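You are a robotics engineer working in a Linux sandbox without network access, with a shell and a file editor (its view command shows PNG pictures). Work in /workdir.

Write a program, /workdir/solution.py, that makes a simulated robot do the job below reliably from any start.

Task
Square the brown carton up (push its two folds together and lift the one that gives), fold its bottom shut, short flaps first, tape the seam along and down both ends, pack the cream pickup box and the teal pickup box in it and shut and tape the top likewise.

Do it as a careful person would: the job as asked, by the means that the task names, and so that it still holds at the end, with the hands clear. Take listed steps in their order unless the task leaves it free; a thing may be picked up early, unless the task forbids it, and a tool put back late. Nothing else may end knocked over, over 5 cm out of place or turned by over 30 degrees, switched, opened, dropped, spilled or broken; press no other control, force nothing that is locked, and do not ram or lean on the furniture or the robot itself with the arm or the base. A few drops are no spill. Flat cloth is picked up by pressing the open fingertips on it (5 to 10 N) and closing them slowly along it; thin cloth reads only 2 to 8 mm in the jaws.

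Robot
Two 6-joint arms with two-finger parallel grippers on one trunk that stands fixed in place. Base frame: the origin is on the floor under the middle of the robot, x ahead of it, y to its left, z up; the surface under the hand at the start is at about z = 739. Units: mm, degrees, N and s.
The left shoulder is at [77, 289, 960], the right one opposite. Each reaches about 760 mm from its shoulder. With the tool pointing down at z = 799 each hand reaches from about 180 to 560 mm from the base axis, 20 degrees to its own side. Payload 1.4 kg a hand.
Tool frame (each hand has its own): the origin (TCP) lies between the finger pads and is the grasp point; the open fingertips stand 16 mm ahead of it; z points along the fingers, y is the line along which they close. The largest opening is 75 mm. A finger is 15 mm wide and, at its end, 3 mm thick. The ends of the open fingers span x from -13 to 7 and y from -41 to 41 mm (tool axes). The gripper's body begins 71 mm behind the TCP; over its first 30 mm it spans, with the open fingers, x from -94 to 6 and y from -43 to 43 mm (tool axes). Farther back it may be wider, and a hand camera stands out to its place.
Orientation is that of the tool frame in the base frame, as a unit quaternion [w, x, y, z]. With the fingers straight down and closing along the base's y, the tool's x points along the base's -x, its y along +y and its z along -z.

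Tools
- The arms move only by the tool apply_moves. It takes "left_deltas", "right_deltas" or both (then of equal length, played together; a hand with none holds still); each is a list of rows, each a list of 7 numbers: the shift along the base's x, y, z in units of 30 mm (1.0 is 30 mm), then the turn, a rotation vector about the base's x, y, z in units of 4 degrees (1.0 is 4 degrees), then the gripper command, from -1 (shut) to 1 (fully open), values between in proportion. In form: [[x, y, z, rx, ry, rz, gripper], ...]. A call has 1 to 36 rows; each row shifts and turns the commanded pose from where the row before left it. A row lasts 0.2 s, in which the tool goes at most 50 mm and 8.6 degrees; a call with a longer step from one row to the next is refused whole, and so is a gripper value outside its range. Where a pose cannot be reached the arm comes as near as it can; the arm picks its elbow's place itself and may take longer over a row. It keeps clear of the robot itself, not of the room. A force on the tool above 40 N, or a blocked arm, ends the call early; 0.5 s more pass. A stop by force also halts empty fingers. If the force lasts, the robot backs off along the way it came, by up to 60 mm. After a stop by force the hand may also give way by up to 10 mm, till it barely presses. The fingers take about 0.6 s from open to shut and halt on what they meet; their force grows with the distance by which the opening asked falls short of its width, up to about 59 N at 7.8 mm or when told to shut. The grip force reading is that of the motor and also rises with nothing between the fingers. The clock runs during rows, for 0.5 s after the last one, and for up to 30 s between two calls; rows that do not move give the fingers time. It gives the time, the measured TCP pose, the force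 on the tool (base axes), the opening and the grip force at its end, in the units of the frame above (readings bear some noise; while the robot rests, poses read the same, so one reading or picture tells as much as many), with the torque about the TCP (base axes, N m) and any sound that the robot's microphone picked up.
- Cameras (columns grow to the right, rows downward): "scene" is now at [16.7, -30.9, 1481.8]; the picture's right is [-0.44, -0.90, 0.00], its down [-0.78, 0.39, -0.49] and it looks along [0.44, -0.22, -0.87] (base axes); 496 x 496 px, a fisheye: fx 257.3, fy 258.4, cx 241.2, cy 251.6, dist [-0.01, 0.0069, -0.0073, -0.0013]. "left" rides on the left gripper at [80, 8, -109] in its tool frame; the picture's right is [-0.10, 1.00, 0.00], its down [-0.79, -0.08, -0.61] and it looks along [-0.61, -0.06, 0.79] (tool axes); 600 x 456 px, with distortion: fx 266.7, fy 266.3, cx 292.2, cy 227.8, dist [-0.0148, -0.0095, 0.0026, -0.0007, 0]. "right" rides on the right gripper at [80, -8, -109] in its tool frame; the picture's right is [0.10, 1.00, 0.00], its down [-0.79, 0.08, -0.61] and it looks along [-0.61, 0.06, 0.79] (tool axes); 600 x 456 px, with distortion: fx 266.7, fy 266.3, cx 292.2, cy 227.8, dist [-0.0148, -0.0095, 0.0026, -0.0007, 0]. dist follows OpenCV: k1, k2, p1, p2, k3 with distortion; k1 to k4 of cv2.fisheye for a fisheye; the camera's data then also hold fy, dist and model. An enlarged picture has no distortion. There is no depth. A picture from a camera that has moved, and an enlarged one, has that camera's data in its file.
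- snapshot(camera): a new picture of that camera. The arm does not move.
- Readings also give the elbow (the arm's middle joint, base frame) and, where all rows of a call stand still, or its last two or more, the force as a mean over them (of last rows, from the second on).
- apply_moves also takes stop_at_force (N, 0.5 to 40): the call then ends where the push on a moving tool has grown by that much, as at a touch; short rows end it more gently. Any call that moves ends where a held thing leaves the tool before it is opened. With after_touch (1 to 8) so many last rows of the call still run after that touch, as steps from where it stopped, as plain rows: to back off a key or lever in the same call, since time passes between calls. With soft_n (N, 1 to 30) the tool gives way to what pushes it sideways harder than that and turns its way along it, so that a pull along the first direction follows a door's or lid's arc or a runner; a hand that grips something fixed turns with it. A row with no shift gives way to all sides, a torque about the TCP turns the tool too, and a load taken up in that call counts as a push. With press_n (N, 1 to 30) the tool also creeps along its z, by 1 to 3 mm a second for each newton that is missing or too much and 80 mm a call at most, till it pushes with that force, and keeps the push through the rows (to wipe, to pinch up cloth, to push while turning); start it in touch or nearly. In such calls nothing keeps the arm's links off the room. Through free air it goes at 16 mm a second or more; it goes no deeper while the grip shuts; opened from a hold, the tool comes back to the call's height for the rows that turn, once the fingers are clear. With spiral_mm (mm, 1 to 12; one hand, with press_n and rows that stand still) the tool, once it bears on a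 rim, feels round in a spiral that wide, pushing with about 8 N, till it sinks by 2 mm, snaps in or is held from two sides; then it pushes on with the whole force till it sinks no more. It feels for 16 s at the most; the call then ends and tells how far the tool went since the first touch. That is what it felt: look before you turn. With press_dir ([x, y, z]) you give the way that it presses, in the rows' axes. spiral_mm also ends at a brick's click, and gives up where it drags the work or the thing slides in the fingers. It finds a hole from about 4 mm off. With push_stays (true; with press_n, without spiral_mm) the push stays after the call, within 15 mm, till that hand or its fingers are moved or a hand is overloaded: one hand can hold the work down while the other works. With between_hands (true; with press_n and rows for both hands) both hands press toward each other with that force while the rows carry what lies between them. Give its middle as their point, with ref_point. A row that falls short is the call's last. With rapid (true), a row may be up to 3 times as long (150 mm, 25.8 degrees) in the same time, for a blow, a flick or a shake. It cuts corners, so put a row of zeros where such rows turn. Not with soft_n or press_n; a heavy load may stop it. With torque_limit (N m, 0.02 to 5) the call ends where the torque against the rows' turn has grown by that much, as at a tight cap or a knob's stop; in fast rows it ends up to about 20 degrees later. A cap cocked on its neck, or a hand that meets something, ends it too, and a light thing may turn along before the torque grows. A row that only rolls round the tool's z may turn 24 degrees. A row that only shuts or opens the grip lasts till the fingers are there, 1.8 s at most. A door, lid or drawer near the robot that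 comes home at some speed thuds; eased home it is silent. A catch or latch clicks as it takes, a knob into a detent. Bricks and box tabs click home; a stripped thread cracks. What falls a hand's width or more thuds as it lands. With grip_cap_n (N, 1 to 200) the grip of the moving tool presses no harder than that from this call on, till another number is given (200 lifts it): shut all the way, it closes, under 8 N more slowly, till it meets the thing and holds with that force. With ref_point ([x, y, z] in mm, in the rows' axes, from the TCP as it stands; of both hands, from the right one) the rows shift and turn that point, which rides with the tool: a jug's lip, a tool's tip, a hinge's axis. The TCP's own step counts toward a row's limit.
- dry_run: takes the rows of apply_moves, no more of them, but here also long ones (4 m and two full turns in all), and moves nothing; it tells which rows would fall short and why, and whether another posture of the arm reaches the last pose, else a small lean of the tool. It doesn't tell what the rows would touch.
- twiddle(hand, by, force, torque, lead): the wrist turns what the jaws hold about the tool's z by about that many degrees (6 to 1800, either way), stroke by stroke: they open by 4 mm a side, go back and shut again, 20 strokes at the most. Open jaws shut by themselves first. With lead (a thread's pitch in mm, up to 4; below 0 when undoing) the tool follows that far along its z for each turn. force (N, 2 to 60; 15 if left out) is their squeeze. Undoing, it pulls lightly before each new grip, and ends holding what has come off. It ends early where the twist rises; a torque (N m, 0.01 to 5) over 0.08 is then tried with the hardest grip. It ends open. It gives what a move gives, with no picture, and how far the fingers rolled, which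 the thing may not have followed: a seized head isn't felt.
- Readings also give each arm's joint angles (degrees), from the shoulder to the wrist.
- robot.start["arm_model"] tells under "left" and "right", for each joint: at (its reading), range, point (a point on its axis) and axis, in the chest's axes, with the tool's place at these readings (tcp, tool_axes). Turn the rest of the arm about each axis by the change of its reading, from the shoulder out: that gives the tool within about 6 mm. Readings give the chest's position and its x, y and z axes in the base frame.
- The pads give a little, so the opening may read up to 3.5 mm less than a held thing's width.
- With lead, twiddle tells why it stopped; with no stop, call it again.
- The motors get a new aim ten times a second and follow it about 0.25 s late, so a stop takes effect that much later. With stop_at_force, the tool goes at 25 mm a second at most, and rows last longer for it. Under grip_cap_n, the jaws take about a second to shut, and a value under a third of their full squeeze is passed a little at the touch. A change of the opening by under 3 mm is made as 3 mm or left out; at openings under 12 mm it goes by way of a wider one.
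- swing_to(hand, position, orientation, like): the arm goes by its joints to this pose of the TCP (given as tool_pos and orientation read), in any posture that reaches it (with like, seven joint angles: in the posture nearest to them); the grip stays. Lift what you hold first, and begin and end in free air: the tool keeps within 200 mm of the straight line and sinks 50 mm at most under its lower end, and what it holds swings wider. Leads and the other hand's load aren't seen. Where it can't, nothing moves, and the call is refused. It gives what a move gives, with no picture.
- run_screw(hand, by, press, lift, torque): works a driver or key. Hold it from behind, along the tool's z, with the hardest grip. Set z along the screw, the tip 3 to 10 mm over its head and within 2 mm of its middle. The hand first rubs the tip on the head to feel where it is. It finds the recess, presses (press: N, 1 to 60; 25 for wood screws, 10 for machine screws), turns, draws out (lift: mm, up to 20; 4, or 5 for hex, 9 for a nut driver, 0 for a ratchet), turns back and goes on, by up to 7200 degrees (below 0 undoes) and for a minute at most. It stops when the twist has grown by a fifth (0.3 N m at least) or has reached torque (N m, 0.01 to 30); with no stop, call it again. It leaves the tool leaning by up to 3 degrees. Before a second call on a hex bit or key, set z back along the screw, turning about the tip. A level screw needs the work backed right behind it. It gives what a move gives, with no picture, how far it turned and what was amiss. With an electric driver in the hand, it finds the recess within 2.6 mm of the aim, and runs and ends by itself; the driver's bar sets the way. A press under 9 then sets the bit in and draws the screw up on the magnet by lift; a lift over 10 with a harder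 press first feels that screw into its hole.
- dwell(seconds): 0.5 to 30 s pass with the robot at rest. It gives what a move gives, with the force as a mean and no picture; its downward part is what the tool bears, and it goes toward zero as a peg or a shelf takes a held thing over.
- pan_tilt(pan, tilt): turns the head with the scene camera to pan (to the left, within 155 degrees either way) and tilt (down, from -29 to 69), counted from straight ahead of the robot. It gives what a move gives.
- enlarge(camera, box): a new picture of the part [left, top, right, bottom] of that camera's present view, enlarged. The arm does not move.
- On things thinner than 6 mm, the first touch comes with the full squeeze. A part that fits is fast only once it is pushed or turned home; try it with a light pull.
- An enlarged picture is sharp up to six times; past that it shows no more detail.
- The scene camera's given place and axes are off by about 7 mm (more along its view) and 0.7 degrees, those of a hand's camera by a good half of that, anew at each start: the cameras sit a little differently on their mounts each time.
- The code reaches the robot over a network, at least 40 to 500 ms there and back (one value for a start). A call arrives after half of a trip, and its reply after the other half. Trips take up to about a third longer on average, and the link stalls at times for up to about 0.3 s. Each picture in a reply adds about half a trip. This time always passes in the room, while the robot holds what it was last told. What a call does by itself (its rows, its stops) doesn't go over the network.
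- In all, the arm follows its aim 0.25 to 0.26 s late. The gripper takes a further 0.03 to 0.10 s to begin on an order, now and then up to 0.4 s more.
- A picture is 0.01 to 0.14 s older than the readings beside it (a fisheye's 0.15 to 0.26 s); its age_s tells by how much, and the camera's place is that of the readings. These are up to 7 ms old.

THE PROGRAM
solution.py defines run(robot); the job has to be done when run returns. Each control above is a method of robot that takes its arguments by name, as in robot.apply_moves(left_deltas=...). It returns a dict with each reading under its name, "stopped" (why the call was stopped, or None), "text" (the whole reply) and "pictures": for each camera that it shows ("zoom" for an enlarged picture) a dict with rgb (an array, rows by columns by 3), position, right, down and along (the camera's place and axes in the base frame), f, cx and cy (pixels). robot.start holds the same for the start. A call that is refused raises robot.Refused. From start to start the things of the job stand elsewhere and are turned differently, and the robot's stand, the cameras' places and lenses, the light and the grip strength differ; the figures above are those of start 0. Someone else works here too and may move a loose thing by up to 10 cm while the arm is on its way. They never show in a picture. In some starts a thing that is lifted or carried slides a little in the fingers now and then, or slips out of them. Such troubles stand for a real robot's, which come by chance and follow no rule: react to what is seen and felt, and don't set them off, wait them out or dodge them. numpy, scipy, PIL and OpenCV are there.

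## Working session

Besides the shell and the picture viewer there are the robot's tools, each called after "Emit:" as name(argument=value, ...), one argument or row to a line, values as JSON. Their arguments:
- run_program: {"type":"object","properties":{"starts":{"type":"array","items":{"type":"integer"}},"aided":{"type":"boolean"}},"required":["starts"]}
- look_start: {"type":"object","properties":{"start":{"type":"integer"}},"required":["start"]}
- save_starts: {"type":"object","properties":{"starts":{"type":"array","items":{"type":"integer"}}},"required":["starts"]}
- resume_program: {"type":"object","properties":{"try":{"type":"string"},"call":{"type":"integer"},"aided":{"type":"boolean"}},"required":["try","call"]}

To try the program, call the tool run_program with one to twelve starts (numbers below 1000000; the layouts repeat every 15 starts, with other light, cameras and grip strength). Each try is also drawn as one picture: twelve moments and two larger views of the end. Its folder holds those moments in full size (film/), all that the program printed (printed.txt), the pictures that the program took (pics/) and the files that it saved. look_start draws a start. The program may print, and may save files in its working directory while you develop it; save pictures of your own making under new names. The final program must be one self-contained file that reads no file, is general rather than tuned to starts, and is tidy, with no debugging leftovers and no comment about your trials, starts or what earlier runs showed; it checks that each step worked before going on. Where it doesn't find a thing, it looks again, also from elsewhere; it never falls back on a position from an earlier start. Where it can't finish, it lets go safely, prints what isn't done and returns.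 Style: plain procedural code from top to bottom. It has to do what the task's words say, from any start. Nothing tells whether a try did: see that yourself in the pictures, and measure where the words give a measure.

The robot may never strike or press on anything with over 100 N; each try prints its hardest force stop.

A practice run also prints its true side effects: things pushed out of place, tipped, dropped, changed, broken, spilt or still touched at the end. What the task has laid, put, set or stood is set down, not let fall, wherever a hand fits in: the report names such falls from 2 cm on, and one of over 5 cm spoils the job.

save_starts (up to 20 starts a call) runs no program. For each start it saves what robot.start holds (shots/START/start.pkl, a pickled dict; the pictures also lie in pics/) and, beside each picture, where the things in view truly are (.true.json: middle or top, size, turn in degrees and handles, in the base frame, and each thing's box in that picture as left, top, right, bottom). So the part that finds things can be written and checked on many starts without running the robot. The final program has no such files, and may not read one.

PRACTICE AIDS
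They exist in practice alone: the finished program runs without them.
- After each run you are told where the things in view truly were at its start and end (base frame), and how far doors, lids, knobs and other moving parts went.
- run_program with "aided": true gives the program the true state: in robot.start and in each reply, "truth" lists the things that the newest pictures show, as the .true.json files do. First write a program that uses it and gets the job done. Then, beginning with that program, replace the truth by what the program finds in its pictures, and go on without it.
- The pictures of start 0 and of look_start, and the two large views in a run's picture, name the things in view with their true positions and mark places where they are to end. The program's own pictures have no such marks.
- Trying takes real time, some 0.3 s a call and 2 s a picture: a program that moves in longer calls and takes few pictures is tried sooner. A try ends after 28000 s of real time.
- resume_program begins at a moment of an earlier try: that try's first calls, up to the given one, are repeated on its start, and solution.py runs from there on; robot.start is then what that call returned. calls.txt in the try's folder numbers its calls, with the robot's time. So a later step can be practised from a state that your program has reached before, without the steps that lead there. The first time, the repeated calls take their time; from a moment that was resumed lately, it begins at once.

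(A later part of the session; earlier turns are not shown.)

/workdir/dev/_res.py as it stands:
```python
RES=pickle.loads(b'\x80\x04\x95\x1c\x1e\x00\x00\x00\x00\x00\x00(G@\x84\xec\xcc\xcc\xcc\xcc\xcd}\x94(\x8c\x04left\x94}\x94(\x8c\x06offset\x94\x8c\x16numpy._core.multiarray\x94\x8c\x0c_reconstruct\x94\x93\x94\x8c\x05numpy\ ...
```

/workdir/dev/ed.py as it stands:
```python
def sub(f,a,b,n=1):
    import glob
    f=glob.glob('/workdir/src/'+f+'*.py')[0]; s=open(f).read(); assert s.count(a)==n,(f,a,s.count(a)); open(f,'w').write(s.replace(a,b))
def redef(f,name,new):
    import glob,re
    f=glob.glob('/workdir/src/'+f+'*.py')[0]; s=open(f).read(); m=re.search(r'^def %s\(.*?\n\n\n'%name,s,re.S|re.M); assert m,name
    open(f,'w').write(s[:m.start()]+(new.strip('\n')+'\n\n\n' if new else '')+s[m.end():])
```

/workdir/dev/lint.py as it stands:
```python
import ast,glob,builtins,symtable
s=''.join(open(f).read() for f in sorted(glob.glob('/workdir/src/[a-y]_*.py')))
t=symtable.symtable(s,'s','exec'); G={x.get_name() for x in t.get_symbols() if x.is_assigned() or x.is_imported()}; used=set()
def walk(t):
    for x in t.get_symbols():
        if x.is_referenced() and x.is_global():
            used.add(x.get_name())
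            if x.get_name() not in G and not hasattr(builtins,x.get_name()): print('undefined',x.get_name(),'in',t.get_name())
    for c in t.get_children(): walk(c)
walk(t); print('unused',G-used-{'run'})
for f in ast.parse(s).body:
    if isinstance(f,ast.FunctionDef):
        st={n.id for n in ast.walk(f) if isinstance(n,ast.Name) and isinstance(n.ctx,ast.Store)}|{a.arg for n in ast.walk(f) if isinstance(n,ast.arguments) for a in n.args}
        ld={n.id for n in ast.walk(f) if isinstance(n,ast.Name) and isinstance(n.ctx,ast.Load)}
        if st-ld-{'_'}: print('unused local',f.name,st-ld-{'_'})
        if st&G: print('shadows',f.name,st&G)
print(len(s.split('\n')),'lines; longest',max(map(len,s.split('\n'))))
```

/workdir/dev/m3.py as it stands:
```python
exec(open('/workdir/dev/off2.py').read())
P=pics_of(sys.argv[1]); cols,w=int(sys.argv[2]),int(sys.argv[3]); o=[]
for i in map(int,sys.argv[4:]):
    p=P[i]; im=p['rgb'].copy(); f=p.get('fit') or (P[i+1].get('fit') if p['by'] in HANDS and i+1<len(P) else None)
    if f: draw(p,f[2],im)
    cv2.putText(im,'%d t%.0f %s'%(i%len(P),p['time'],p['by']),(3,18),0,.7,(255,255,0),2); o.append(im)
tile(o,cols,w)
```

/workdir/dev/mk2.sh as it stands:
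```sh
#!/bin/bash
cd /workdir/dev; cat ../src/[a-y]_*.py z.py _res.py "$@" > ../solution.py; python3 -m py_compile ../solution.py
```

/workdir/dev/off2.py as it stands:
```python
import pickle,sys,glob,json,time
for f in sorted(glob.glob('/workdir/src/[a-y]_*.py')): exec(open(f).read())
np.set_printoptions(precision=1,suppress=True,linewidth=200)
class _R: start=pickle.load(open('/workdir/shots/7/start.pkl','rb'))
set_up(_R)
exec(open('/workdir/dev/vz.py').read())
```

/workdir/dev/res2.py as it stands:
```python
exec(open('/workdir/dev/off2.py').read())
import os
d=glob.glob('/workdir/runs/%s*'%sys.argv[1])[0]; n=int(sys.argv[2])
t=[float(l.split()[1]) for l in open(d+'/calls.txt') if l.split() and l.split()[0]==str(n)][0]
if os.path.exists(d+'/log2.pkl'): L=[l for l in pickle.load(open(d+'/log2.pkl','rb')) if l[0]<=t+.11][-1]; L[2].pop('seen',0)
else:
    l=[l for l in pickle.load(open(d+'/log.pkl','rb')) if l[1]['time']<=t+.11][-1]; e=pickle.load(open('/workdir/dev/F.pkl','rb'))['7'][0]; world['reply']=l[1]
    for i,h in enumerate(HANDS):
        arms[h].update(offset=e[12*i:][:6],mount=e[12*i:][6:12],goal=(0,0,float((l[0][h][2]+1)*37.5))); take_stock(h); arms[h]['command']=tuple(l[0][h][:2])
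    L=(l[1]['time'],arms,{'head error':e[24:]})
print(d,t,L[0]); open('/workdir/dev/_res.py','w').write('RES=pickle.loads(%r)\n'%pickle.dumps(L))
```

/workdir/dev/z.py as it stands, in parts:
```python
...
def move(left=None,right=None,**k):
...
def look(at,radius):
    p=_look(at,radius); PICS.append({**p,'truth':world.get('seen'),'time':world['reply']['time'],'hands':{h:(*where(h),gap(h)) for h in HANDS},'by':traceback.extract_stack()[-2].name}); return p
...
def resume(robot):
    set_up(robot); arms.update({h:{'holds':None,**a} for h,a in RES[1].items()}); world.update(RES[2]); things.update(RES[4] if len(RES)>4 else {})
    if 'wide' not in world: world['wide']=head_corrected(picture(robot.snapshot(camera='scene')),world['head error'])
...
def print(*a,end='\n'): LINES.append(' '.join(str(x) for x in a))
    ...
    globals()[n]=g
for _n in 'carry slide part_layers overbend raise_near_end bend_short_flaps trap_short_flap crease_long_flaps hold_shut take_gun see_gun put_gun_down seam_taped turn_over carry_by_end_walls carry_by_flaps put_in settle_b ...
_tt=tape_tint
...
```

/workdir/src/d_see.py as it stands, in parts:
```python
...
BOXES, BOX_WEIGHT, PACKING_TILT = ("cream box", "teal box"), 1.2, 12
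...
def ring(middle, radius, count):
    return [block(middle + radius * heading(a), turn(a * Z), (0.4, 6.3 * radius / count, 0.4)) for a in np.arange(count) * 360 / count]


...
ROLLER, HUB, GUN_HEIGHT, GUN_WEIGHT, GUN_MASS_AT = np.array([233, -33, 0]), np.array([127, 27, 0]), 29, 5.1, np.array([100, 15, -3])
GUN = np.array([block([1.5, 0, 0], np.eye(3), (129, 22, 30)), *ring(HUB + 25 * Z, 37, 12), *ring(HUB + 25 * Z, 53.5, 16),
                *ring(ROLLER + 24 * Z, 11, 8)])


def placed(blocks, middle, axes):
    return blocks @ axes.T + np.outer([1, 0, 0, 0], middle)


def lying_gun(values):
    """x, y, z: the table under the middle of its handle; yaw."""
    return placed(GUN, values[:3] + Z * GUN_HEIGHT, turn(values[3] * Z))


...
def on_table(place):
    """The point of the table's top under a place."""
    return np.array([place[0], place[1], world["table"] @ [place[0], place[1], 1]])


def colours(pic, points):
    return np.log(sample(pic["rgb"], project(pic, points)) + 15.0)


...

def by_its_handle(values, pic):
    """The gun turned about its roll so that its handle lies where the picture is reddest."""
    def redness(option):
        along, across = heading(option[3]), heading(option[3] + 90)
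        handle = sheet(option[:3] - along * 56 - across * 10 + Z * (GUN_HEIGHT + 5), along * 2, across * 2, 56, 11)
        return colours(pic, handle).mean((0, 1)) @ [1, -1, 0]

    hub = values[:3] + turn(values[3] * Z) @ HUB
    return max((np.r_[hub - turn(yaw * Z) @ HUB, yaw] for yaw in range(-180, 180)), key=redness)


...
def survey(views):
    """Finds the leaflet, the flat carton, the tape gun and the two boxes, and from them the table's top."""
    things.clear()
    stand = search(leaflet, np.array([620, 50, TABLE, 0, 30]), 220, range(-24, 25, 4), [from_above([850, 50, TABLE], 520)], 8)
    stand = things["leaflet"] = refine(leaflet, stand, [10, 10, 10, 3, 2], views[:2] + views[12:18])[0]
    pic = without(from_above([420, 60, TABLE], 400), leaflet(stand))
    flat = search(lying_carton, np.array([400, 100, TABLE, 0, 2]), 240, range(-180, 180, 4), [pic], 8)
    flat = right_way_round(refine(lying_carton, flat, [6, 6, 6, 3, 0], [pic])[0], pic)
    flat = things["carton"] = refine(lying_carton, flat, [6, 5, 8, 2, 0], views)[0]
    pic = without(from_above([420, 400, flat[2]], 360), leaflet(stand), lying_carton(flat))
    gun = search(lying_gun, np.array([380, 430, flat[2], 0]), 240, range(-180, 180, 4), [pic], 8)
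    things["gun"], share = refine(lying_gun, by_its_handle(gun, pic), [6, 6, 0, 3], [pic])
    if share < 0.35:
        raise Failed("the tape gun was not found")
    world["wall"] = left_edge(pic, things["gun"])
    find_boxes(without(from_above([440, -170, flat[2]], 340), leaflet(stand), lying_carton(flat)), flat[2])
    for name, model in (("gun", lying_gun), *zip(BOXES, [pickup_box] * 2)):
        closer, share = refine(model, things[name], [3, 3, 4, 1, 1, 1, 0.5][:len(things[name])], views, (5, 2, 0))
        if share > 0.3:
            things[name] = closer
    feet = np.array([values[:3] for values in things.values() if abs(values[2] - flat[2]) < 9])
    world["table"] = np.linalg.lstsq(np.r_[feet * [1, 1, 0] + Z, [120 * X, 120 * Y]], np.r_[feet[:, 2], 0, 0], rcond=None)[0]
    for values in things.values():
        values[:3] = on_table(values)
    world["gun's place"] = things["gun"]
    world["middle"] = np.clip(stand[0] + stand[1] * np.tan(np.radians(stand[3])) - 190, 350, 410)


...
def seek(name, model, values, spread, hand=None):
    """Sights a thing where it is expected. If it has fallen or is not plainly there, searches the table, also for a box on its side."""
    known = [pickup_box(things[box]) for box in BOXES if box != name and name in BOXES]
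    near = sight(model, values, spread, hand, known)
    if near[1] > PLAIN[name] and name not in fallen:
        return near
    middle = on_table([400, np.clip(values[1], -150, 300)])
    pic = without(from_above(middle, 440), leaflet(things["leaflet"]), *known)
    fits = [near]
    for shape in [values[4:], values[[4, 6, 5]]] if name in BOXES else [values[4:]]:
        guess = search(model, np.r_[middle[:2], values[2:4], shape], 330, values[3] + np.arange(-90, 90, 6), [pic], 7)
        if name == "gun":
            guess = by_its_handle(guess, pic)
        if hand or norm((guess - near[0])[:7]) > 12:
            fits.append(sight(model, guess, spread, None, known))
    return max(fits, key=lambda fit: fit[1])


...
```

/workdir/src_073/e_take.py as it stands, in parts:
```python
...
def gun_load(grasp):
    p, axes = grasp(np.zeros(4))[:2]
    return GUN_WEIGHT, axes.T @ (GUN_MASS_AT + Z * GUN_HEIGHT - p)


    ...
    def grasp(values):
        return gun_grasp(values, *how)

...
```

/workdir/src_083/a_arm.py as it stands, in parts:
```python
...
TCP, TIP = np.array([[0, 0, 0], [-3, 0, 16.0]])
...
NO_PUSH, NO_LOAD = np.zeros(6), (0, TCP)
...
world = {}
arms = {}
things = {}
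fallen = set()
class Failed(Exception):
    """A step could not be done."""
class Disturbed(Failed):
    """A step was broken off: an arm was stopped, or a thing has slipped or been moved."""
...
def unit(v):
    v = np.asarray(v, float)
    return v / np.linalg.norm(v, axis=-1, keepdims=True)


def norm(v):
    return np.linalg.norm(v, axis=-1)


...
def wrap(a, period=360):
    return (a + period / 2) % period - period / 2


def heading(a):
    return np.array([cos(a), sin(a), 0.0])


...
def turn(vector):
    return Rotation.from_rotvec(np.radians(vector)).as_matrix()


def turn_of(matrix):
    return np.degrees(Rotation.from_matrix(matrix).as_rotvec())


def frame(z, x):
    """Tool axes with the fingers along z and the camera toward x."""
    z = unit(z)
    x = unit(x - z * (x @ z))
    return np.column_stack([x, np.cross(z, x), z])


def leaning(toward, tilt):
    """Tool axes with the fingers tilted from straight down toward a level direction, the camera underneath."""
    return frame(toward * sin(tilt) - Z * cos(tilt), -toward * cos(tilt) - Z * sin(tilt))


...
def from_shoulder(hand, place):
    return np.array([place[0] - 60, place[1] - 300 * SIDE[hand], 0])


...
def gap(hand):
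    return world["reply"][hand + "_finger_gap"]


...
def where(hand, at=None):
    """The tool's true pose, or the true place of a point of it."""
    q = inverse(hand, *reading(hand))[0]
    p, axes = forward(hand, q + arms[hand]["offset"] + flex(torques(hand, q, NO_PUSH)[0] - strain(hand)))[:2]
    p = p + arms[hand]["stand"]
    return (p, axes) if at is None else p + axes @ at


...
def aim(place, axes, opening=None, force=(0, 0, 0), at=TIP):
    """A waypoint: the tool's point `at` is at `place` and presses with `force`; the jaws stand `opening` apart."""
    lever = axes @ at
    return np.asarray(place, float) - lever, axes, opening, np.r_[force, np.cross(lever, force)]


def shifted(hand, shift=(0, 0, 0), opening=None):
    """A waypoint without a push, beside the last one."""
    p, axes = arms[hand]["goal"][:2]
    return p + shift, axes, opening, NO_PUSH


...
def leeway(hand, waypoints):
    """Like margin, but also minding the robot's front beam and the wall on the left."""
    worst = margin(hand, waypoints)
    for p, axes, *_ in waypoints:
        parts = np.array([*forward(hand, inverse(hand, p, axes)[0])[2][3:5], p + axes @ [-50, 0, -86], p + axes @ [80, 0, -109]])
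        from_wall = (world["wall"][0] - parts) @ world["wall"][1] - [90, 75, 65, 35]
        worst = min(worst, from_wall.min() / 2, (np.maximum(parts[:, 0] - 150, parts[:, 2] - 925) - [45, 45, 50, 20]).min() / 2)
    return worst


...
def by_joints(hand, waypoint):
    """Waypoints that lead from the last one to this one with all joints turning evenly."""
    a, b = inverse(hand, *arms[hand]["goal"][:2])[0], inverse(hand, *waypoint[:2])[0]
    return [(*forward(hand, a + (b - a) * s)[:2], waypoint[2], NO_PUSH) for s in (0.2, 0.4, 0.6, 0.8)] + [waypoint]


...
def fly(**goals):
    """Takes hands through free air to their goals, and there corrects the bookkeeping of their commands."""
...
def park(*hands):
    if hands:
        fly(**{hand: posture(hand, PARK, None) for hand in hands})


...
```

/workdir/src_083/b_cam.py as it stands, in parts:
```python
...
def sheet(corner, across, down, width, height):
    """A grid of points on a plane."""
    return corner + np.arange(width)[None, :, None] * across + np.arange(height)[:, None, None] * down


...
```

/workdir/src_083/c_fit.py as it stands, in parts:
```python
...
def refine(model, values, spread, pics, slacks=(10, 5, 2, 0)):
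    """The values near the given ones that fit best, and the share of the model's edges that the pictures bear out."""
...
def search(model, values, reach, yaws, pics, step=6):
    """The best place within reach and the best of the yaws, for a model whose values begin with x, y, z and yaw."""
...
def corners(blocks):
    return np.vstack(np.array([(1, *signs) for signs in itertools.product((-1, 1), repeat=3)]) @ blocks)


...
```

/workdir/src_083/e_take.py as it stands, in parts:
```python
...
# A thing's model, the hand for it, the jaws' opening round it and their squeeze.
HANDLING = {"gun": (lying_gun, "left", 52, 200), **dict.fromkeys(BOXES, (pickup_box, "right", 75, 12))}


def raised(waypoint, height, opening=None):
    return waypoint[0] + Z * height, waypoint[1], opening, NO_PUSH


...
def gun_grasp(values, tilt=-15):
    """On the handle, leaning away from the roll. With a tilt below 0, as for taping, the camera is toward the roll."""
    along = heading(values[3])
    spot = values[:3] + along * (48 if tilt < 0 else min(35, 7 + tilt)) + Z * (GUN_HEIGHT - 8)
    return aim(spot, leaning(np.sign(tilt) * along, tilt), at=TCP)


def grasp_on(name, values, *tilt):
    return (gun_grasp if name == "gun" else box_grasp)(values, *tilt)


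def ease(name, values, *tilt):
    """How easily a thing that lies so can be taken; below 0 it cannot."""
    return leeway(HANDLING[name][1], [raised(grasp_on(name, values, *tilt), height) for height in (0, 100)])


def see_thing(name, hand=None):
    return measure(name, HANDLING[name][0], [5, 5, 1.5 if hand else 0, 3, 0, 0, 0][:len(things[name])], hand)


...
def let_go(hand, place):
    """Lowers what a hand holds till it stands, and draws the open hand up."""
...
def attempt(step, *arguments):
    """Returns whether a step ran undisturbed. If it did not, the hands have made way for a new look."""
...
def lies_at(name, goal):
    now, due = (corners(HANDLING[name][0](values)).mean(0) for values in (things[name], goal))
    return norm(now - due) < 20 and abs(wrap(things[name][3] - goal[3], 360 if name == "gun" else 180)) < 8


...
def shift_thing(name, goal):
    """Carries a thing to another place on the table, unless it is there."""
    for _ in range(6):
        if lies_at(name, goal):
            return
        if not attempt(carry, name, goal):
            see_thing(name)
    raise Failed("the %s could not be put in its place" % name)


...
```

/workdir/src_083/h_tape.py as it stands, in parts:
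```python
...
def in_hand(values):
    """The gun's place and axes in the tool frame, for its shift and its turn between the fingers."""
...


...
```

```bash
cd /workdir/dev; cat > _e.py <<'E'
from ed import *
sub('d','''                *ring(ROLLER + 24 * Z, 11, 8)])
''','''                *ring(ROLLER + 24 * Z, 11, 8)])
GUN_FROM_BELOW = GUN * [1, 1, -GUN_HEIGHT / 25]
GUN_HULL = corners(np.r_[GUN, GUN_FROM_BELOW])
''')
redef('d','lying_gun','''def gun_frame(values):
    slope = np.interp(values[4], range(0, 361, 90), [0, 6.5, 0, 21, 0])
    axes = turn(values[3] * Z) @ turn(-slope * Y) @ turn(values[4] * X)
    return values[:3] - Z * (GUN_HULL @ axes[2]).min(), axes


def lying_gun(values):
    """x, y, z: the table under the middle of its handle; yaw; how far it is rolled about its handle."""
    place, axes = gun_frame(values)
    return placed(GUN if (world["wide"]["place"] - place) @ axes[:, 2] > 0 else GUN_FROM_BELOW, place, axes)


def swung(values, angle):
    """The gun's values after a turn about its roll."""
    to_hub = gun_frame(values)[1] @ HUB
    return np.r_[values[:3] + to_hub - turn(angle * Z) @ to_hub, wrap(values[3] + angle), values[4]]
''')
redef('d','by_its_handle','''def by_its_handle(values, pic):
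    """The gun turned about its roll so that its handle lies where the picture is reddest."""
    def redness(option):
        (place, axes), across = gun_frame(option), heading(option[3] + 90)
        return colours(pic, sheet(place - axes[:, 0] * 56 - across * 10 + Z * 5, axes[:, 0] * 2, across * 2, 56, 11)).mean((0, 1)) @ [1, -1, 0]

    return max((swung(values, angle) for angle in range(360)), key=redness)
''')
sub('d','np.array([380, 430, flat[2], 0]), 240','np.array([380, 430, flat[2], 0, 0]), 240')
sub('d','by_its_handle(gun, pic), [6, 6, 0, 3], [pic])','by_its_handle(gun, pic), [6, 6, 0, 3, 0], [pic])')
sub('d','''    for name, model in (("gun", lying_gun), *zip(BOXES, [pickup_box] * 2)):
        closer, share = refine(model, things[name], [3, 3, 4, 1, 1, 1, 0.5][:len(things[name])], views, (5, 2, 0))''',
'''    for name, model, sizes in [("gun", lying_gun, [0])] + [(name, pickup_box, [1, 1, 0.5]) for name in BOXES]:
        closer, share = refine(model, things[name], [3, 3, 4, 1, *sizes], views, (5, 2, 0))''')
sub('d','''searches the table, also for a box on its side."""''','''searches the table for it, any side up."""')
sub('d','''    for shape in [values[4:], values[[4, 6, 5]]] if name in BOXES else [values[4:]]:''',
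'''    shapes = [values[4:], values[[4, 6, 5]]] if name in BOXES else range(0, 360, 90) if name == "gun" else [values[4:]]
    for shape in shapes:''')
redef('e','gun_grasp','''def gun_grasp(values, tilt=-15):
    """On the handle, leaning away from the roll. With a tilt below 0, as for taping, the camera is toward the roll."""
    place, axes = gun_frame(values)
    spot = place + axes[:, 0] * (48 if tilt < 0 else min(35, 7 + tilt))
    return aim([*spot[:2], max(spot[2], values[2] + GUN_HEIGHT) - 8], leaning(np.sign(tilt) * heading(values[3]), tilt), at=TCP)
''')
sub('e','''            if abs(gap(hand) - (22 if name == "gun" else values[5])) < 6:
                mass_at = values[:3] + turn(values[3] * Z) @ GUN_MASS_AT + Z * GUN_HEIGHT - grasp[0]
                arms[hand].update(holds=(name, grasp), load=(GUN_WEIGHT, mass_at @ grasp[1]) if name == "gun" else (BOX_WEIGHT, TCP))
                return''','''            if abs(gap(hand) - (25 if name == "gun" else values[5])) < 8:
                arms[hand].update(holds=(name, grasp), load=gun_load(*gun_frame(values), *grasp[:2]) if name == "gun" else (BOX_WEIGHT, TCP))
                return''')
sub('e','def take(name, *tilt):','''def gun_load(place, axes, tool_place=TCP, tool_axes=np.eye(3)):
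    return GUN_WEIGHT, (place + axes @ GUN_MASS_AT - tool_place) @ tool_axes


def take(name, *tilt):''')
sub('e','raise Failed("the %s could not be gripped" % name)','raise Disturbed("the %s could not be gripped" % name)')
sub('h','''    place, axes = in_hand(things["held gun"])
    arms["left"]["load"] = GUN_WEIGHT, place + axes @ GUN_MASS_AT
''','''    arms["left"]["load"] = gun_load(*in_hand(things["held gun"]))
''')
sub('h','np.array([0, 0, -GUN_HEIGHT, 0])','np.array([0, 0, -GUN_HEIGHT, 0, 0])')
redef('e','lies_at','''def lies_at(name, goal):
    now, due = (corners(HANDLING[name][0](values)).mean(0) for values in (things[name], goal))
    return norm(now - due) < 20 and abs(wrap(things[name][3] - goal[3], 360 if name == "gun" else 180)) < 8
''')
redef('e','carry','''def best_tilt(name, goal):
    """How easily a thing can be carried to a goal, and the hand's tilt for that."""
    tilts = (-15, -5, 28, 40, 15) if name == "gun" else (0, 8, -8, 16, -16, 24, 32, 40)
    return max(((min(10, ease(name, things[name], tilt), ease(name, goal, tilt)), tilt) for tilt in tilts), key=lambda option: option[0])


def carry_over(name, goal):
    """Takes a thing and holds it just over its goal. Returns the waypoint at which it stands there."""
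    tilt = best_tilt(name, goal)[1]
    hand, height, place = HANDLING[name][1], 15 if name == "gun" else 45, grasp_on(name, goal, tilt)
    take(name, tilt)
    move(**{hand: [shifted(hand, Z * height), *by_joints(hand, raised(place, height))[:0], raised(place, height)]}, speed=90)
    return place


def carry(name, goal):
    hand = HANDLING[name][1]
    let_go(hand, carry_over(name, goal))
    things[name] = goal
    see_thing(name, hand)
    park(hand)


def roll_gun(goal):
    """Brings the gun to its goal, rolls it about its handle by most of a quarter turn and lets it settle."""
    (p, axes, _, _), (place, gun_axes), path = carry_over("gun", goal), gun_frame(goal), []
    for angle in range(0, 73, 18):
        new_place, new_axes = gun_frame(goal + [0, 0, 0, 0, angle])
        path.append(aim(new_place + new_axes @ gun_axes.T @ (p - place) + Z * 2, new_axes @ gun_axes.T @ axes, at=TCP))
    move(left=path, speed=60)
    arms["left"].update(holds=None, load=NO_LOAD)
    things["gun"] = np.r_[goal[:4], (goal[4] + 90) % 360]
    fallen.add("gun")
    back = -60 * path[-1][1][:, 2]
    move(left=[shifted("left", opening=44)] * 4 + [shifted("left", back), shifted("left", back + Z * 130)], speed=60)
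    park("left")


def swing_gun(angle):
    """Pushes the gun's handle round its roll with the fingertips."""
    values, away = things["gun"], from_shoulder("left", things["gun"])
    fingers = leaning(unit(away), np.interp(norm(away), [400, 700], [0, 55]))[:, 2]

    def beside(side, share, off, up):
        there = swung(values, share * angle)
        return aim(there[:3] + heading(there[3] + 90) * np.sign(angle) * off + Z * up, frame(fingers, np.cross(away, Z) * side), 0)

    steps = [(0, 35, 110), (0, 35, 18), (0, 14, 18), (0.5, 14, 18), (1, 14, 18), (1, 35, 18), (1, 35, 110)]
    path = max(([beside(side, *step) for step in steps] for side in (1, -1)), key=lambda option: leeway("left", option))
    fly(left=path[0])
    move(left=path, speed=60)
    things["gun"] = swung(values, angle)
    park("left")
'''.replace("*by_joints(hand, raised(place, height))[:0], ",""))
redef('e','shift_thing','''def move_toward(name, goal, least_ease):
    """One step toward having a thing at its goal. The gun is first turned to where it can be gripped, and right side up."""
    overturned = name == "gun" and things[name][4] > 0
    if overturned:
        goal = np.r_[on_table([world["middle"] / 2 + 240, 425]), -72, things[name][4]]
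    twist = wrap(goal[3] - things[name][3])
    if name == "gun" and best_tilt(name, goal)[0] < least_ease and abs(twist) > 10:
        swing_gun(np.clip(twist, -45, 45))
    elif overturned:
        roll_gun(goal)
    else:
        carry(name, goal)


def shift_thing(name, goal):
    """Brings a thing to another place on the table, unless it is there."""
    setbacks = 0
    for _ in range(12):
        if lies_at(name, goal):
            return
        setbacks += not attempt(move_toward, name, goal, 4 * setbacks - 3)
        see_thing(name)
    raise Failed("the %s could not be put in its place" % name)
''')
E
python3 _e.py; python3 lint.py; cat > t10.py <<'E'
exec(open('/workdir/dev/off2.py').read())
world['wall']=(Y*560,Y); world['table']=np.array([0,0,739.])
for r in (0,90,180,270): print(r,gun_frame(np.array([0,0,0,0,r]))[0])
for x,y in ((415,425),(445,425),(445,400)):
 for tilt in (-15,28):
  s=''
  for r in (90,180,270):
    goal=np.r_[x,y,739,-72,r]; (p,axes,_,_),(place,ga),path=gun_grasp(goal,tilt),gun_frame(goal),[]
    for a in range(0,73,18):
        np_,na=gun_frame(goal+[0,0,0,0,a]); path.append(aim(np_+na@ga.T@(p-place)+Z*2,na@ga.T@axes,at=TCP))
    b=-60*path[-1][1][:,2]; w=path[-1]
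    s+=' | %d %s z%.0f'%(r,[round(leeway('left',[k])) for k in (path[0],w,(w[0]+b,w[1]),(w[0]+b+Z*130,w[1]))],w[0][2]-739)
  print(x,y,tilt,s)
E
python3 t10.py
```

```text
unused set()
1771 lines; longest 166  File "/workdir/dev/_e.py", line 146
    ''')
    ^
SyntaxError: unterminated triple-quoted string literal (detected at line 146)
Traceback (most recent call last):
  File "/workdir/dev/t10.py", line 3, in <module>
    for r in (0,90,180,270): print(r,gun_frame(np.array([0,0,0,0,r]))[0])
                                     ^^^^^^^^^
NameError: name 'gun_frame' is not defined. Did you mean: 'gun_grasp'?
```

```bash
cd /workdir/dev; sed -i "s/any side up.\"\"\"')/any side up.\"\"\"''')/" _e.py; python3 _e.py && python3 lint.py && python3 t10.py
```

```text
unused set()
1845 lines; longest 166
0 [ 0.   0.  29.2]
90 [ 0.   0.  18.1]
180 [ 0.   0.  25.2]
270 [ 0.   0.  33.7]
415 425 -15  | 90 [4, -20, -36, 2] z34 | 180 [4, -20, -31, 6] z62 | 270 [3, -20, -38, 1] z47
415 425 28  | 90 [9, -26, -42, -1] z34 | 180 [9, -32, -43, 2] z58 | 270 [8, -20, -38, 2] z46
445 425 -15  | 90 [4, -12, -26, 7] z34 | 180 [4, -14, -24, 6] z62 | 270 [3, -11, -25, 7] z47
445 425 28  | 90 [9, -17, -31, 5] z34 | 180 [9, -24, -35, 7] z58 | 270 [8, -11, -25, 8] z46
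445 400 -15  | 90 [17, -15, -30, 5] z34 | 180 [17, -18, -30, 6] z62 | 270 [15, -12, -26, 6] z47
445 400 28  | 90 [21, -19, -35, 3] z34 | 180 [21, -27, -41, 4] z58 | 270 [20, -11, -25, 7] z46
```

```bash
cd /workdir/dev; cat > t10.py <<'E'
exec(open('/workdir/dev/off2.py').read())
world['wall']=(Y*550,Y); world['table']=np.array([0,0,739.])
for yaw in (-60,-45,-30,-15):
 for x,y in ((340,400),(370,400),(400,400),(400,380),(430,400)):
  s=''
  for tilt in (-15,-5,15,28):
    m=[];ext=[]
    for r in (90,180,270):
        goal=np.r_[x,y,739,yaw,r]; (p,axes,_,_),(place,ga),path=gun_grasp(goal,tilt),gun_frame(goal),[]
        for a in range(0,73,18):
            np_,na=gun_frame(goal+[0,0,0,0,a]); path.append(aim(np_+na@ga.T@(p-place)+Z*2,na@ga.T@axes,at=TCP)); ext.append(np_+GUN_HULL@na.T)
        b=-45*path[-1][1][:,2]; w=path[-1]
        m.append([leeway('left',[k]) for k in (path[0],w,(w[0]+b,w[1]),(w[0]+b+Z*130,w[1]))])
    s+=' | %d %s'%(tilt,np.min(m,0).round().astype(int))
  e=np.vstack(ext); print(yaw,x,y,s,'xmax %.0f ymin %.0f'%(e[:,0].max(),e[:,1].min()))
E
python3 t10.py; for d in ../runs/081_* ../runs/074_*; do head -1 $d/lines.txt | cut -d']' -f1 | tr '\n' ' '; done
```

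```text
-60 340 400  | -15 [ 13 -55 -75 -13] | -5 [ 20 -55 -80 -11] | 15 [ 21 -59 -85 -10] | 28 [ 19 -67 -88 -13] xmax 504 ymin 166
-60 370 400  | -15 [ 13 -44 -62  -8] | -5 [ 18 -42 -62  -7] | 15 [ 21 -44 -66  -7] | 28 [ 19 -54 -73 -10] xmax 534 ymin 166
-60 400 400  | -15 [ 13 -34 -50  -2] | -5 [ 16 -31 -46  -2] | 15 [ 21 -32 -49  -1] | 28 [ 19 -42 -59  -4] xmax 564 ymin 166
-60 400 380  | -15 [ 17 -37 -53  -4] | -5 [ 13 -32 -47  -5] | 15 [ 31 -32 -49  -1] | 28 [ 29 -43 -61  -5] xmax 564 ymin 146
-60 430 400  | -15 [ 13 -26 -39   3] | -5 [ 15 -21 -33   3] | 15 [ 21 -23 -36   5] | 28 [ 19 -32 -47   2] xmax 594 ymin 166
-45 340 400  | -15 [  9 -57 -77 -13] | -5 [  4 -47 -62 -44] | 15 [ 27 -43 -59  -5] | 28 [ 26 -60 -81 -13] xmax 546 ymin 196
-45 370 400  | -15 [  6 -44 -62 -10] | -5 [  2 -33 -45 -35] | 15 [ 27 -31 -43   0] | 28 [ 26 -47 -66  -7] xmax 576 ymin 196
-45 400 400  | -15 [  4 -34 -48  -7] | -5 [  1 -22 -31 -29] | 15 [ 27 -21 -31   6] | 28 [ 26 -36 -52   0] xmax 606 ymin 196
-45 400 380  | -15 [  1 -34 -48 -13] | -5 [ -2 -21 -40 -40] | 15 [ 37 -20 -28   7] | 28 [ 36 -36 -50   0] xmax 606 ymin 176
-45 430 400  | -15 [  2 -24 -36  -5] | -5 [ -1 -13 -25 -25] | 15 [ 27 -13 -21  12] | 28 [ 26 -27 -40   5] xmax 636 ymin 196
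-30 340 400  | -15 [ -7 -46 -56 -55] | -5 [-11 -58 -43 -43] | 15 [ 36 -22 -20   6] | 28 [ 33 -45 -57  -4] xmax 575 ymin 237
-30 370 400  | -15 [-10 -34 -47 -47] | -5 [-13 -53 -43 -43] | 15 [ 36 -13 -13  11] | 28 [ 32 -34 -45   2] xmax 605 ymin 237
-30 400 400  | -15 [-12 -24 -41 -41] | -5 [-14 -50 -49 -49] | 15 [36 -5 -6 17] | 28 [ 32 -25 -34   7] xmax 635 ymin 237
-30 400 380  | -15 [-15 -29 -52 -52] | -5 [-18 -61 -40 -40] | 15 [46 -2 -1 17] | 28 [ 42 -24 -31   7] xmax 635 ymin 217
-30 430 400  | -15 [-14 -20 -36 -36] | -5 [-16 -47 -54 -54] | 15 [36  1  0 18] | 28 [ 32 -17 -25  15] xmax 665 ymin 237
-15 340 400  | -15 [-24 -54 -54 -54] | -5 [-26 -58 -58 -58] | 15 [35  6 15 15] | 28 [ 34 -27 -28   7] xmax 588 ymin 282
-15 370 400  | -15 [-26 -58 -46 -46] | -5 [-28 -54 -58 -58] | 15 [35 11 16 16] | 28 [ 34 -19 -20  10] xmax 618 ymin 282
-15 400 400  | -15 [-28 -61 -41 -41] | -5 [-30 -50 -52 -52] | 15 [35 16 16 16] | 28 [ 34 -11 -13  16] xmax 648 ymin 282
-15 400 380  | -15 [-31 -50 -52 -52] | -5 [-33 -62 -60 -60] | 15 [44 16 16 14] | 28 [43 -9 -9 16] xmax 648 ymin 262
-15 430 400  | -15 [-30 -60 -42 -42] | -5 [-31 -48 -53 -53] | 15 [35 16 17 17] | 28 [33 -4 -7 17] xmax 678 ymin 282
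[502  74 737  -1 [661 195 720   8 [667 242 731   1 [619  40 726   5 [661  79 724  -9 [640 127 739   6 [653   4 736   8 [657 215 738   2 [736 136 737   2 [656  18 736 -15 [662 214 735   2 [545 -10 730 -10 [738  57 741  -6 [690  69 732   1 
```

```bash
cd /workdir/dev; cat > _e.py <<'E'
from ed import *
redef('e','carry_over','')
redef('e','carry','''def carry(name, goal):
    tilt = best_tilt(name, goal)[1]
    hand, height, place = HANDLING[name][1], 15 if name == "gun" else 45, grasp_on(name, goal, tilt)
    take(name, tilt)
    move(**{hand: [shifted(hand, Z * height), raised(place, height)]}, speed=90)
    let_go(hand, place)
    things[name] = goal
    see_thing(name, hand)
    park(hand)
''')
redef('e','roll_gun','''def roll_gun():
    """Rolls the gun about its handle by most of a quarter turn, and lets it settle."""
    take("gun", 15)
    values, (p, axes, _, _), path = things["gun"], arms["left"]["goal"], []
    place, gun_axes = gun_frame(values)
    for angle in range(0, 73, 18):
        new_place, new_axes = gun_frame(values + [0, 0, 0, 0, angle])
        path.append(aim(new_place + new_axes @ gun_axes.T @ (p - place) + Z * 2, new_axes @ gun_axes.T @ axes, at=TCP))
    move(left=path, speed=60)
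    arms["left"].update(holds=None, load=NO_LOAD)
    things["gun"] = np.r_[values[:4], (values[4] + 90) % 360]
    fallen.add("gun")
    back = -45 * path[-1][1][:, 2]
    move(left=[shifted("left", opening=44)] * 4 + [shifted("left", back), shifted("left", back + Z * 150)], speed=60)
    park("left")
''')
redef('e','move_toward','''def move_toward(name, goal, least_ease):
    """One step toward having a thing at its goal. The gun is first turned to where it can be gripped, and right side up."""
    if name == "gun" and things[name][4]:
        goal = np.r_[on_table(FOR_ROLLING), FOR_ROLLING[2], things[name][4]]
    twist = wrap(goal[3] - things[name][3])
    if lies_at(name, goal):
        roll_gun()
    elif name == "gun" and best_tilt(name, goal)[0] < least_ease and abs(twist) > 10:
        swing_gun(np.clip(twist, -45, 45))
    else:
        carry(name, goal)
''')
sub('e','''(pickup_box, "right", 75, 12))}
''','''(pickup_box, "right", 75, 12))}
FOR_ROLLING = 340, 412, -10    # the x, y and yaw at which the left hand can roll the gun over
''')
sub('e','''    return norm(now - due) < 20 and abs(wrap(things[name][3] - goal[3], 360 if name == "gun" else 180)) < 8''',
'''    turned = wrap(things[name][3:5] - goal[3:5]) if name == "gun" else wrap(things[name][3:4] - goal[3], 180)
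    return norm(now - due) < 20 and norm(turned) < 8''')
E
python3 _e.py; python3 lint.py; sed -i 's/ put_in settle_boxes/ put_in roll_gun swing_gun settle_boxes/' z.py
cat > f19.py <<'E'
def gunt(tag):
    look(things['gun'][:3],300); v=world['seen'].get('red tape gun'); print(tag,things['gun'].round(),{k:v[k] for k in v if k not in('name','box','size')} if v else None)
def probe():
    for tilt in (15,0):
        s=''
        for z in (760,790,820):
            ax=leaning(heading(-8),tilt); p0,a0=arms['left']['command']; p1=np.array([320,420,z])
            rows=[np.r_[(p1-p0)/30,turn_of(ax@a0.T)/4,0].tolist()]+[[-.1,0,0,0,0,0,0]]*35
            t=world['robot'].dry_run(left_deltas=rows)['text']; import re
            m=re.search(r'row (\d+)',t); n=int(m.group(1)) if m else 99
            s+=' cam%s'%(p1-X*3*(n-1)+ax@[80,8,-109]).round()+('' if 'body' in t else '?')
        print('probe',tilt,s)
def main(robot):
    resume(robot); things['gun']=np.r_[things['gun'],0]; goal=np.r_[on_table([367,536]),-33,0]; probe()
    shift_thing('gun',goal); gunt('back')
    shift_thing('gun',np.r_[on_table(FOR_ROLLING),-10,0])
    for i in range(4):
        attempt(roll_gun); see_thing('gun'); gunt('rolled')
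E
grep " 725\.[4-9]\| 726" ../runs/081_start14/calls.txt | tail -2; tail -12 ../runs/081_start14/calls.txt | head -3
```

```text
unused set()
1842 lines; longest 166
419 725.5 s enlarge
420 726.8 s enlarge
430 759.3 s apply_moves
431 759.4 s enlarge
432 762.0 s apply_moves
```

```bash
cd /workdir/dev; python3 res2.py 081_start14 430; ./mk2.sh f19.py
```

```text
/workdir/runs/081_start14 759.3 759.3
```

Emit:
resume_program(
  try="081_start14",
  call=430,
  aided=true,
)

```text
start 14: the program ran to its end; ended at 985 s after 118 calls; force stops 1, the hardest at 40 N; side effects: none; picture: runs/086_start14/film.png
truly, at the start (base frame, mm): cream pickup box middle [401.0, -122.0, 747.0], turned 26.0 degrees; brown carton inside top [316.0, 193.0, 804.0], turned -104.0 degrees; teal pickup box middle [493.0, -18.0, 747.0], turned 155.0 degrees; brown carton right wall middle [312.0, 19.0, 734.0], turned to 2.0 degrees (shut 90.0, open 0.0); brown carton right top flap middle [387.0, -1.0, 734.0], turned to -0.0 degrees (shut 90.0, open 0.0); brown carton back wall middle [320.0, 48.0, 741.0], turned to 178.0 degrees (shut 90.0, open 0.0); brown carton back top flap middle [399.0, 28.0, 741.0], turned to 0.0 degrees (shut 90.0, open 0.0); brown carton right bottom flap middle [237.0, 38.0, 734.0], turned to -0.0 degrees (shut 90.0, open 0.0); brown carton back bottom flap middle [241.0, 68.0, 741.0], turned to 0.0 degrees (shut 90.0, open 0.0); brown carton left bottom flap middle [287.0, 232.0, 738.0], turned to 0.0 degrees (shut 90.0, open 0.0); brown carton left wall middle [362.0, 213.0, 738.0], turned to 2.0 degrees (shut 90.0, open 0.0); brown carton front bottom flap middle [276.0, 204.0, 732.0], turned to 0.0 degrees (shut 90.0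, open 0.0); brown carton left top flap middle [437.0, 193.0, 738.0], turned to 0.0 degrees (shut 90.0, open 0.0); brown carton front top flap middle [433.0, 163.0, 732.0], turned to 0.0 degrees (shut 90.0, open 0.0); green jack plug middle [521.0, -378.0, 772.0], turned -92.0 degrees; red tape gun middle [469.0, 512.0, 759.0], turned -22.0 degrees
truly, at the end (base frame, mm): brown carton middle [356.0, 100.0, 847.0], turned -148.0 degrees; cream pickup box middle [338.0, -274.0, 747.0], turned 27.0 degrees; brown carton inside top [395.0, 40.0, 886.0], turned -148.0 degrees; teal pickup box middle [582.0, -250.0, 747.0], turned 156.0 degrees; green jack plug middle [521.0, -378.0, 772.0], turned -92.0 degrees; yellow jack plug middle [519.0, -438.0, 772.0], turned -92.0 degrees; brown carton front bottom flap middle [372.0, 76.0, 914.0], turned to 53.3 degrees (shut 90.0, open 0.0); red jack plug middle [517.0, -498.0, 772.0], turned -92.0 degrees; brown carton left bottom flap middle [452.0, 75.0, 886.0], turned to 93.5 degrees (shut 90.0, open 0.0); red tape gun middle [437.0, 544.0, 759.0], turned 40.0 degrees; brown carton front top flap middle [357.0, 100.0, 765.0], turned to 0.8 degrees (shut 90.0, open 0.0); brown carton back bottom flap middle [419.0, 3.0, 915.0], turned to 51.0 degrees (shut 90.0, open 0.0); brown carton right bottom flap middle [339.0, 5.0, 887.0], turned to 92.8 degrees (shut 90.0, open 0.0); brown carton left top flap middle [482.0, 94.0, 769.0], turned to -0.4 degrees (shut 90.0, open 0.0); brown carton back wall middle [434.0, -20.0, 847.0], turned to 89.5 degrees (shut 90.0, open 0.0); brown carton right wall middle [309.0, -14.0, 847.0], turned to 90.5 degrees (shut 90.0, open 0.0)
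truly, parts that move: brown carton right wall turns from 90 (shut) to 0 (open) degrees: 2 at the start, 2 to 135 on the way, 90.5 at the end; brown carton right top flap turns from 90 (shut) to 0 (open) degrees: -0 at the start, -0.1 to 0.4 on the way, 0.3 at the end; brown carton back wall turns from 90 (shut) to 0 (open) degrees: 178 at the start, 45 to 178 on the way, 89.5 at the end; brown carton back top flap turns from 90 (shut) to 0 (open) degrees: 0 at the start, 0 to 9.3 on the way, 2 at the end; brown carton right bottom flap turns from 90 (shut) to 0 (open) degrees: -0 at the start, -0.1 to 168.3 on the way, 92.8 at the end; brown carton back bottom flap turns from 90 (shut) to 0 (open) degrees: 0 at the start, -1.3 to 87.1 on the way, 51 at the end; brown carton left bottom flap turns from 90 (shut) to 0 (open) degrees: 0 at the start, -0.7 to 169.6 on the way, 93.5 at the end; brown carton left wall turns from 90 (shut) to 0 (open) degrees: 2 at the start, 2 to 135 on the way, 90.5 at the end
[]
```

```bash
cd /workdir/dev; cut -c1-200 ../runs/086_start14/lines.txt | sed 's/lying_gun //' | head -70
```

```text
probe 15  cam[169. 443. 845.] cam[-77. 443. 875.]? cam[-77. 443. 905.]?
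probe 0  cam[-52. 439. 869.]? cam[-52. 439. 899.]? cam[-52. 439. 929.]?
> t759 swing_gun 
t774 #0 642 509 726 -132 0 0.55 
> t774 swing_gun 
t789 #1 550 538 726 -97 0 0.53 
> t789 swing_gun 
t802 #2 449 504 726 -59 0 0.57 
> t802 carry gun
t807 #3 446 509 726 -60 0 0.54 
t820 #4 384 531 726 -34 0 0.44 
t826 #5 389 530 726 -34 0 0.60 
> t826 carry gun
t831 #6 383 532 726 -34 0 0.53 
t844 #7 365 536 727 -33 0 0.52 
t849 #8 370 533 727 -33 0 0.60 
back [370. 533. 727. -33.   0.] {'centre': [465.0, 497.0, 759.0], 'yaw': -33.0, 'tilt': 0, 'foot_top_z': [730.0, 788.0], 'handles': [[377.0, 533.0, 759.0]]}
> t849 carry gun
t853 #10 369 533 727 -33 0 0.57 
t867 #11 342 410 727 -10 0 0.57 
t870 #12 341 411 727 -9 0 0.61 
> t870 roll_gun 
t872 #13 341 411 727 -9 0 0.61 
t889 #14 401 561 727 -44 90 0.43 
t889 #16 351 433 727 1 0 0.61 
t889 #17 562 180 727 201 90 0.51 
t889 #18 349 445 727 20 180 0.51 
t889 #19 568 177 727 -159 270 0.56 
rolled [351. 433. 727.   1.   0.] {'centre': [451.0, 450.0, 759.0], 'yaw': 1.0, 'tilt': 0, 'foot_top_z': [730.0, 788.0], 'handles': [[357.0, 431.0, 759.0]]}
> t889 roll_gun 
t902 #21 351 433 726 1 0 0.62 
t918 #22 397 597 726 -41 90 0.42 
t918 #24 360 450 726 12 0 0.60 
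t918 #25 310 76 726 22 90 0.55 
t918 #26 357 458 726 32 180 0.54 
t918 #27 569 178 726 -159 270 0.54 
rolled [360. 450. 726.  12.   0.] {'centre': [454.0, 483.0, 759.0], 'yaw': 13.0, 'tilt': 0, 'foot_top_z': [730.0, 788.0], 'handles': [[367.0, 446.0, 759.0]]}
> t918 roll_gun 
t930 #29 360 450 726 13 0 0.60 
t947 #30 336 392 726 56 90 0.38 
t947 #32 365 462 726 26 0 0.63 
t947 #33 310 76 726 22 90 0.54 
t947 #34 357 474 726 44 180 0.50 
t947 #35 572 179 726 -159 270 0.55 
rolled [365. 462. 726.  26.   0.] {'centre': [447.0, 514.0, 759.0], 'yaw': 26.0, 'tilt': 0, 'foot_top_z': [730.0, 788.0], 'handles': [[371.0, 457.0, 759.0]]}
> t947 roll_gun 
t959 #37 365 461 725 26 0 0.56 
t976 #38 237 420 725 30 90 0.32 
t976 #40 371 477 725 40 0 0.64 
t976 #41 311 76 725 22 90 0.53 
t976 #42 359 488 725 56 180 0.48 
t976 #43 571 179 725 -159 270 0.55 
rolled [371. 477. 725.  40.   0.] {'centre': [437.0, 544.0, 759.0], 'yaw': 40.0, 'tilt': 0, 'foot_top_z': [730.0, 788.0], 'handles': [[376.0, 471.0, 759.0]]}
```

```bash
cd /workdir/dev; cat > _e.py <<'E'
from ed import *
sub('a','''    """Like margin, but also minding the robot's front beam and the wall on the left."""''','''    """Like margin, but also minding the wall on the left, the robot's front beam and the arm's own foot."""''')
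sub('a','''        worst = min(worst, from_wall.min() / 2, (np.maximum(parts[:, 0] - 150, parts[:, 2] - 925) - [45, 45, 50, 20]).min() / 2)
''','''        from_beam = np.maximum(parts[:, 0] - 150, parts[:, 2] - 925) - [45, 45, 50, 20]
        from_foot = max(norm(from_shoulder(hand, parts[3] - arms[hand]["stand"])) - 192, parts[3, 2] - 872)
        worst = min(worst, from_wall.min() / 2, from_beam.min() / 2, from_foot / 2)
''')
E
python3 _e.py; cat > f19.py <<'E'
def gunt(tag):
    look(things['gun'][:3]+[80,0,40],220); v=world['seen'].get('red tape gun'); print(tag,len(PICS)-1,things['gun'].round(),[v[k] for k in ('yaw','tilt','foot_top_z')] if v else None,where('left')[0],where('left')[1][:,2],gap('left'))
def roll(last):
    take("gun", 15)
    values, (p, axes, _, _), path = things["gun"], arms["left"]["goal"], []
    place, gun_axes = gun_frame(values)
    for angle in np.linspace(0,last,5):
        new_place, new_axes = gun_frame(values + [0, 0, 0, 0, angle])
        path.append(aim(new_place + new_axes @ gun_axes.T @ (p - place) + Z * 2, new_axes @ gun_axes.T @ axes, at=TCP))
    move(left=path, speed=60); gunt('held')
    arms["left"].update(holds=None, load=NO_LOAD)
    things["gun"] = np.r_[values[:4], (values[4] + 90) % 360]
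    fallen.add("gun")
    back = -45 * path[-1][1][:, 2]
    move(left=[shifted("left", opening=44)] * 4); gunt('open')
    move(left=[shifted("left", back), shifted("left", back + Z * 150)], speed=60); gunt('away')
    park("left")
def main(robot):
    resume(robot); roll(84)
E
n=$(awk '$2<=870.1 && $4=="apply_moves"{n=$1} END{print n}' ../runs/086_start14/calls.txt); echo $n; python3 res2.py 086_start14 $n; ./mk2.sh f19.py
```

```text
487
/workdir/runs/086_start14 869.6 869.6
```

Emit:
resume_program(
  try="086_start14",
  call=487,
  aided=true,
)

```text
start 14: the program ran to its end; ended at 889 s after 12 calls; force stops 0; side effects: none; picture: runs/087_start14/film.png
truly, at the start (base frame, mm): cream pickup box middle [401.0, -122.0, 747.0], turned 26.0 degrees; brown carton inside top [316.0, 193.0, 804.0], turned -104.0 degrees; teal pickup box middle [493.0, -18.0, 747.0], turned 155.0 degrees; brown carton right wall middle [312.0, 19.0, 734.0], turned to 2.0 degrees (shut 90.0, open 0.0); brown carton right top flap middle [387.0, -1.0, 734.0], turned to -0.0 degrees (shut 90.0, open 0.0); brown carton back wall middle [320.0, 48.0, 741.0], turned to 178.0 degrees (shut 90.0, open 0.0); brown carton back top flap middle [399.0, 28.0, 741.0], turned to 0.0 degrees (shut 90.0, open 0.0); brown carton right bottom flap middle [237.0, 38.0, 734.0], turned to -0.0 degrees (shut 90.0, open 0.0); brown carton back bottom flap middle [241.0, 68.0, 741.0], turned to 0.0 degrees (shut 90.0, open 0.0); brown carton left bottom flap middle [287.0, 232.0, 738.0], turned to 0.0 degrees (shut 90.0, open 0.0); brown carton left wall middle [362.0, 213.0, 738.0], turned to 2.0 degrees (shut 90.0, open 0.0); brown carton front bottom flap middle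 [276.0, 204.0, 732.0], turned to 0.0 degrees (shut 90.0, open 0.0); brown carton left top flap middle [437.0, 193.0, 738.0], turned to 0.0 degrees (shut 90.0, open 0.0); brown carton front top flap middle [433.0, 163.0, 732.0], turned to 0.0 degrees (shut 90.0, open 0.0); green jack plug middle [521.0, -378.0, 772.0], turned -92.0 degrees; red tape gun middle [469.0, 512.0, 759.0], turned -22.0 degrees
truly, at the end (base frame, mm): brown carton middle [356.0, 100.0, 847.0], turned -148.0 degrees; cream pickup box middle [338.0, -274.0, 747.0], turned 27.0 degrees; brown carton inside top [395.0, 40.0, 886.0], turned -148.0 degrees; teal pickup box middle [582.0, -250.0, 747.0], turned 156.0 degrees; red tape gun middle [402.0, 396.0, 759.0], turned 1.0 degrees; green jack plug middle [521.0, -378.0, 772.0], turned -92.0 degrees; yellow jack plug middle [519.0, -438.0, 772.0], turned -92.0 degrees; brown carton left wall middle [482.0, 94.0, 847.0], turned to 90.5 degrees (shut 90.0, open 0.0); brown carton left bottom flap middle [452.0, 75.0, 886.0], turned to 93.5 degrees (shut 90.0, open 0.0); red jack plug middle [517.0, -498.0, 772.0], turned -92.0 degrees; brown carton front bottom flap middle [372.0, 76.0, 914.0], turned to 53.3 degrees (shut 90.0, open 0.0); brown carton left top flap middle [482.0, 94.0, 769.0], turned to -0.4 degrees (shut 90.0, open 0.0); brown carton front top flap middle [357.0, 100.0, 765.0], turned to 0.8 degrees (shut 90.0, open 0.0); brown carton back bottom flap middle [419.0, 3.0, 915.0], turned to 51.0 degrees (shut 90.0, open 0.0); brown carton back wall middle [434.0, -20.0, 847.0], turned to 89.5 degrees (shut 90.0, open 0.0); brown carton right bottom flap middle [339.0, 5.0, 887.0], turned to 92.8 degrees (shut 90.0, open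 0.0)
truly, parts that move: brown carton right wall turns from 90 (shut) to 0 (open) degrees: 2 at the start, 2 to 90.5 on the way, 90.5 at the end; brown carton right top flap turns from 90 (shut) to 0 (open) degrees: -0 at the start, -0 to 0.3 on the way, 0.3 at the end; brown carton back wall turns from 90 (shut) to 0 (open) degrees: 178 at the start, 89.5 to 178 on the way, 89.5 at the end; brown carton back top flap turns from 90 (shut) to 0 (open) degrees: 0 at the start, 0 to 2 on the way, 2 at the end; brown carton right bottom flap turns from 90 (shut) to 0 (open) degrees: -0 at the start, -0 to 92.8 on the way, 92.8 at the end; brown carton back bottom flap turns from 90 (shut) to 0 (open) degrees: 0 at the start, 0 to 51 on the way, 51 at the end; brown carton left bottom flap turns from 90 (shut) to 0 (open) degrees: 0 at the start, 0 to 93.5 on the way, 93.5 at the end; brown carton left wall turns from 90 (shut) to 0 (open) degrees: 2 at the start, 2 to 90.5 on the way, 90.5 at the end
FAILED an arm stopped in row 8 (left hand): the held thing left the tool; the commanded pose is now the measured one
```

```bash
cd /workdir/dev; cut -c1-200 ../runs/087_start14/lines.txt; python3 m3.py 087 3 400 -3 -2 -1
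```

```text
t871 #0 lying_gun 330 414 726 -9 0 0.60 
!!! reach (-17, 'left', 4, array([ -11.,   74.,  137., -105.,   75.,   66.])) [('main', 1972), ('roll', 1963)]
held 1 [330. 414. 726.  -9.   0.] [-3.0, 86, [713.0, 858.0]] [350.8 415.8 761.1] [ 0.3  0.9 -0.1] 21.9
!!! reach (-17, 'left', 3, array([ -11.,   74.,  137., -105.,   75.,   66.])) [('main', 1972), ('roll', 1968)]
open 2 [330. 414. 726.  -9.  90.] [-3.0, 90, [714.0, 856.0]] [352.6 415.5 769.8] [ 0.3  0.9 -0.1] 41.3
!!! reach (-9, 'left', 0, array([-16.,  72., 139., -97.,  80.,  59.])) [('main', 1972), ('roll', 1969)]
away 3 [330. 414. 726.  -9.  90.] [3.0, 82, [738.0, 1005.0]] [328.1 379.  895.2] [ 0.4  0.9 -0.1] 44.8
  !! t889 stopped in row 8 (left hand): the held thing left the tool; the commanded pose is now the measured one
FAILED an arm stopped in row 8 (left hand): the held thing left the tool; the commanded pose is now the measured one
```

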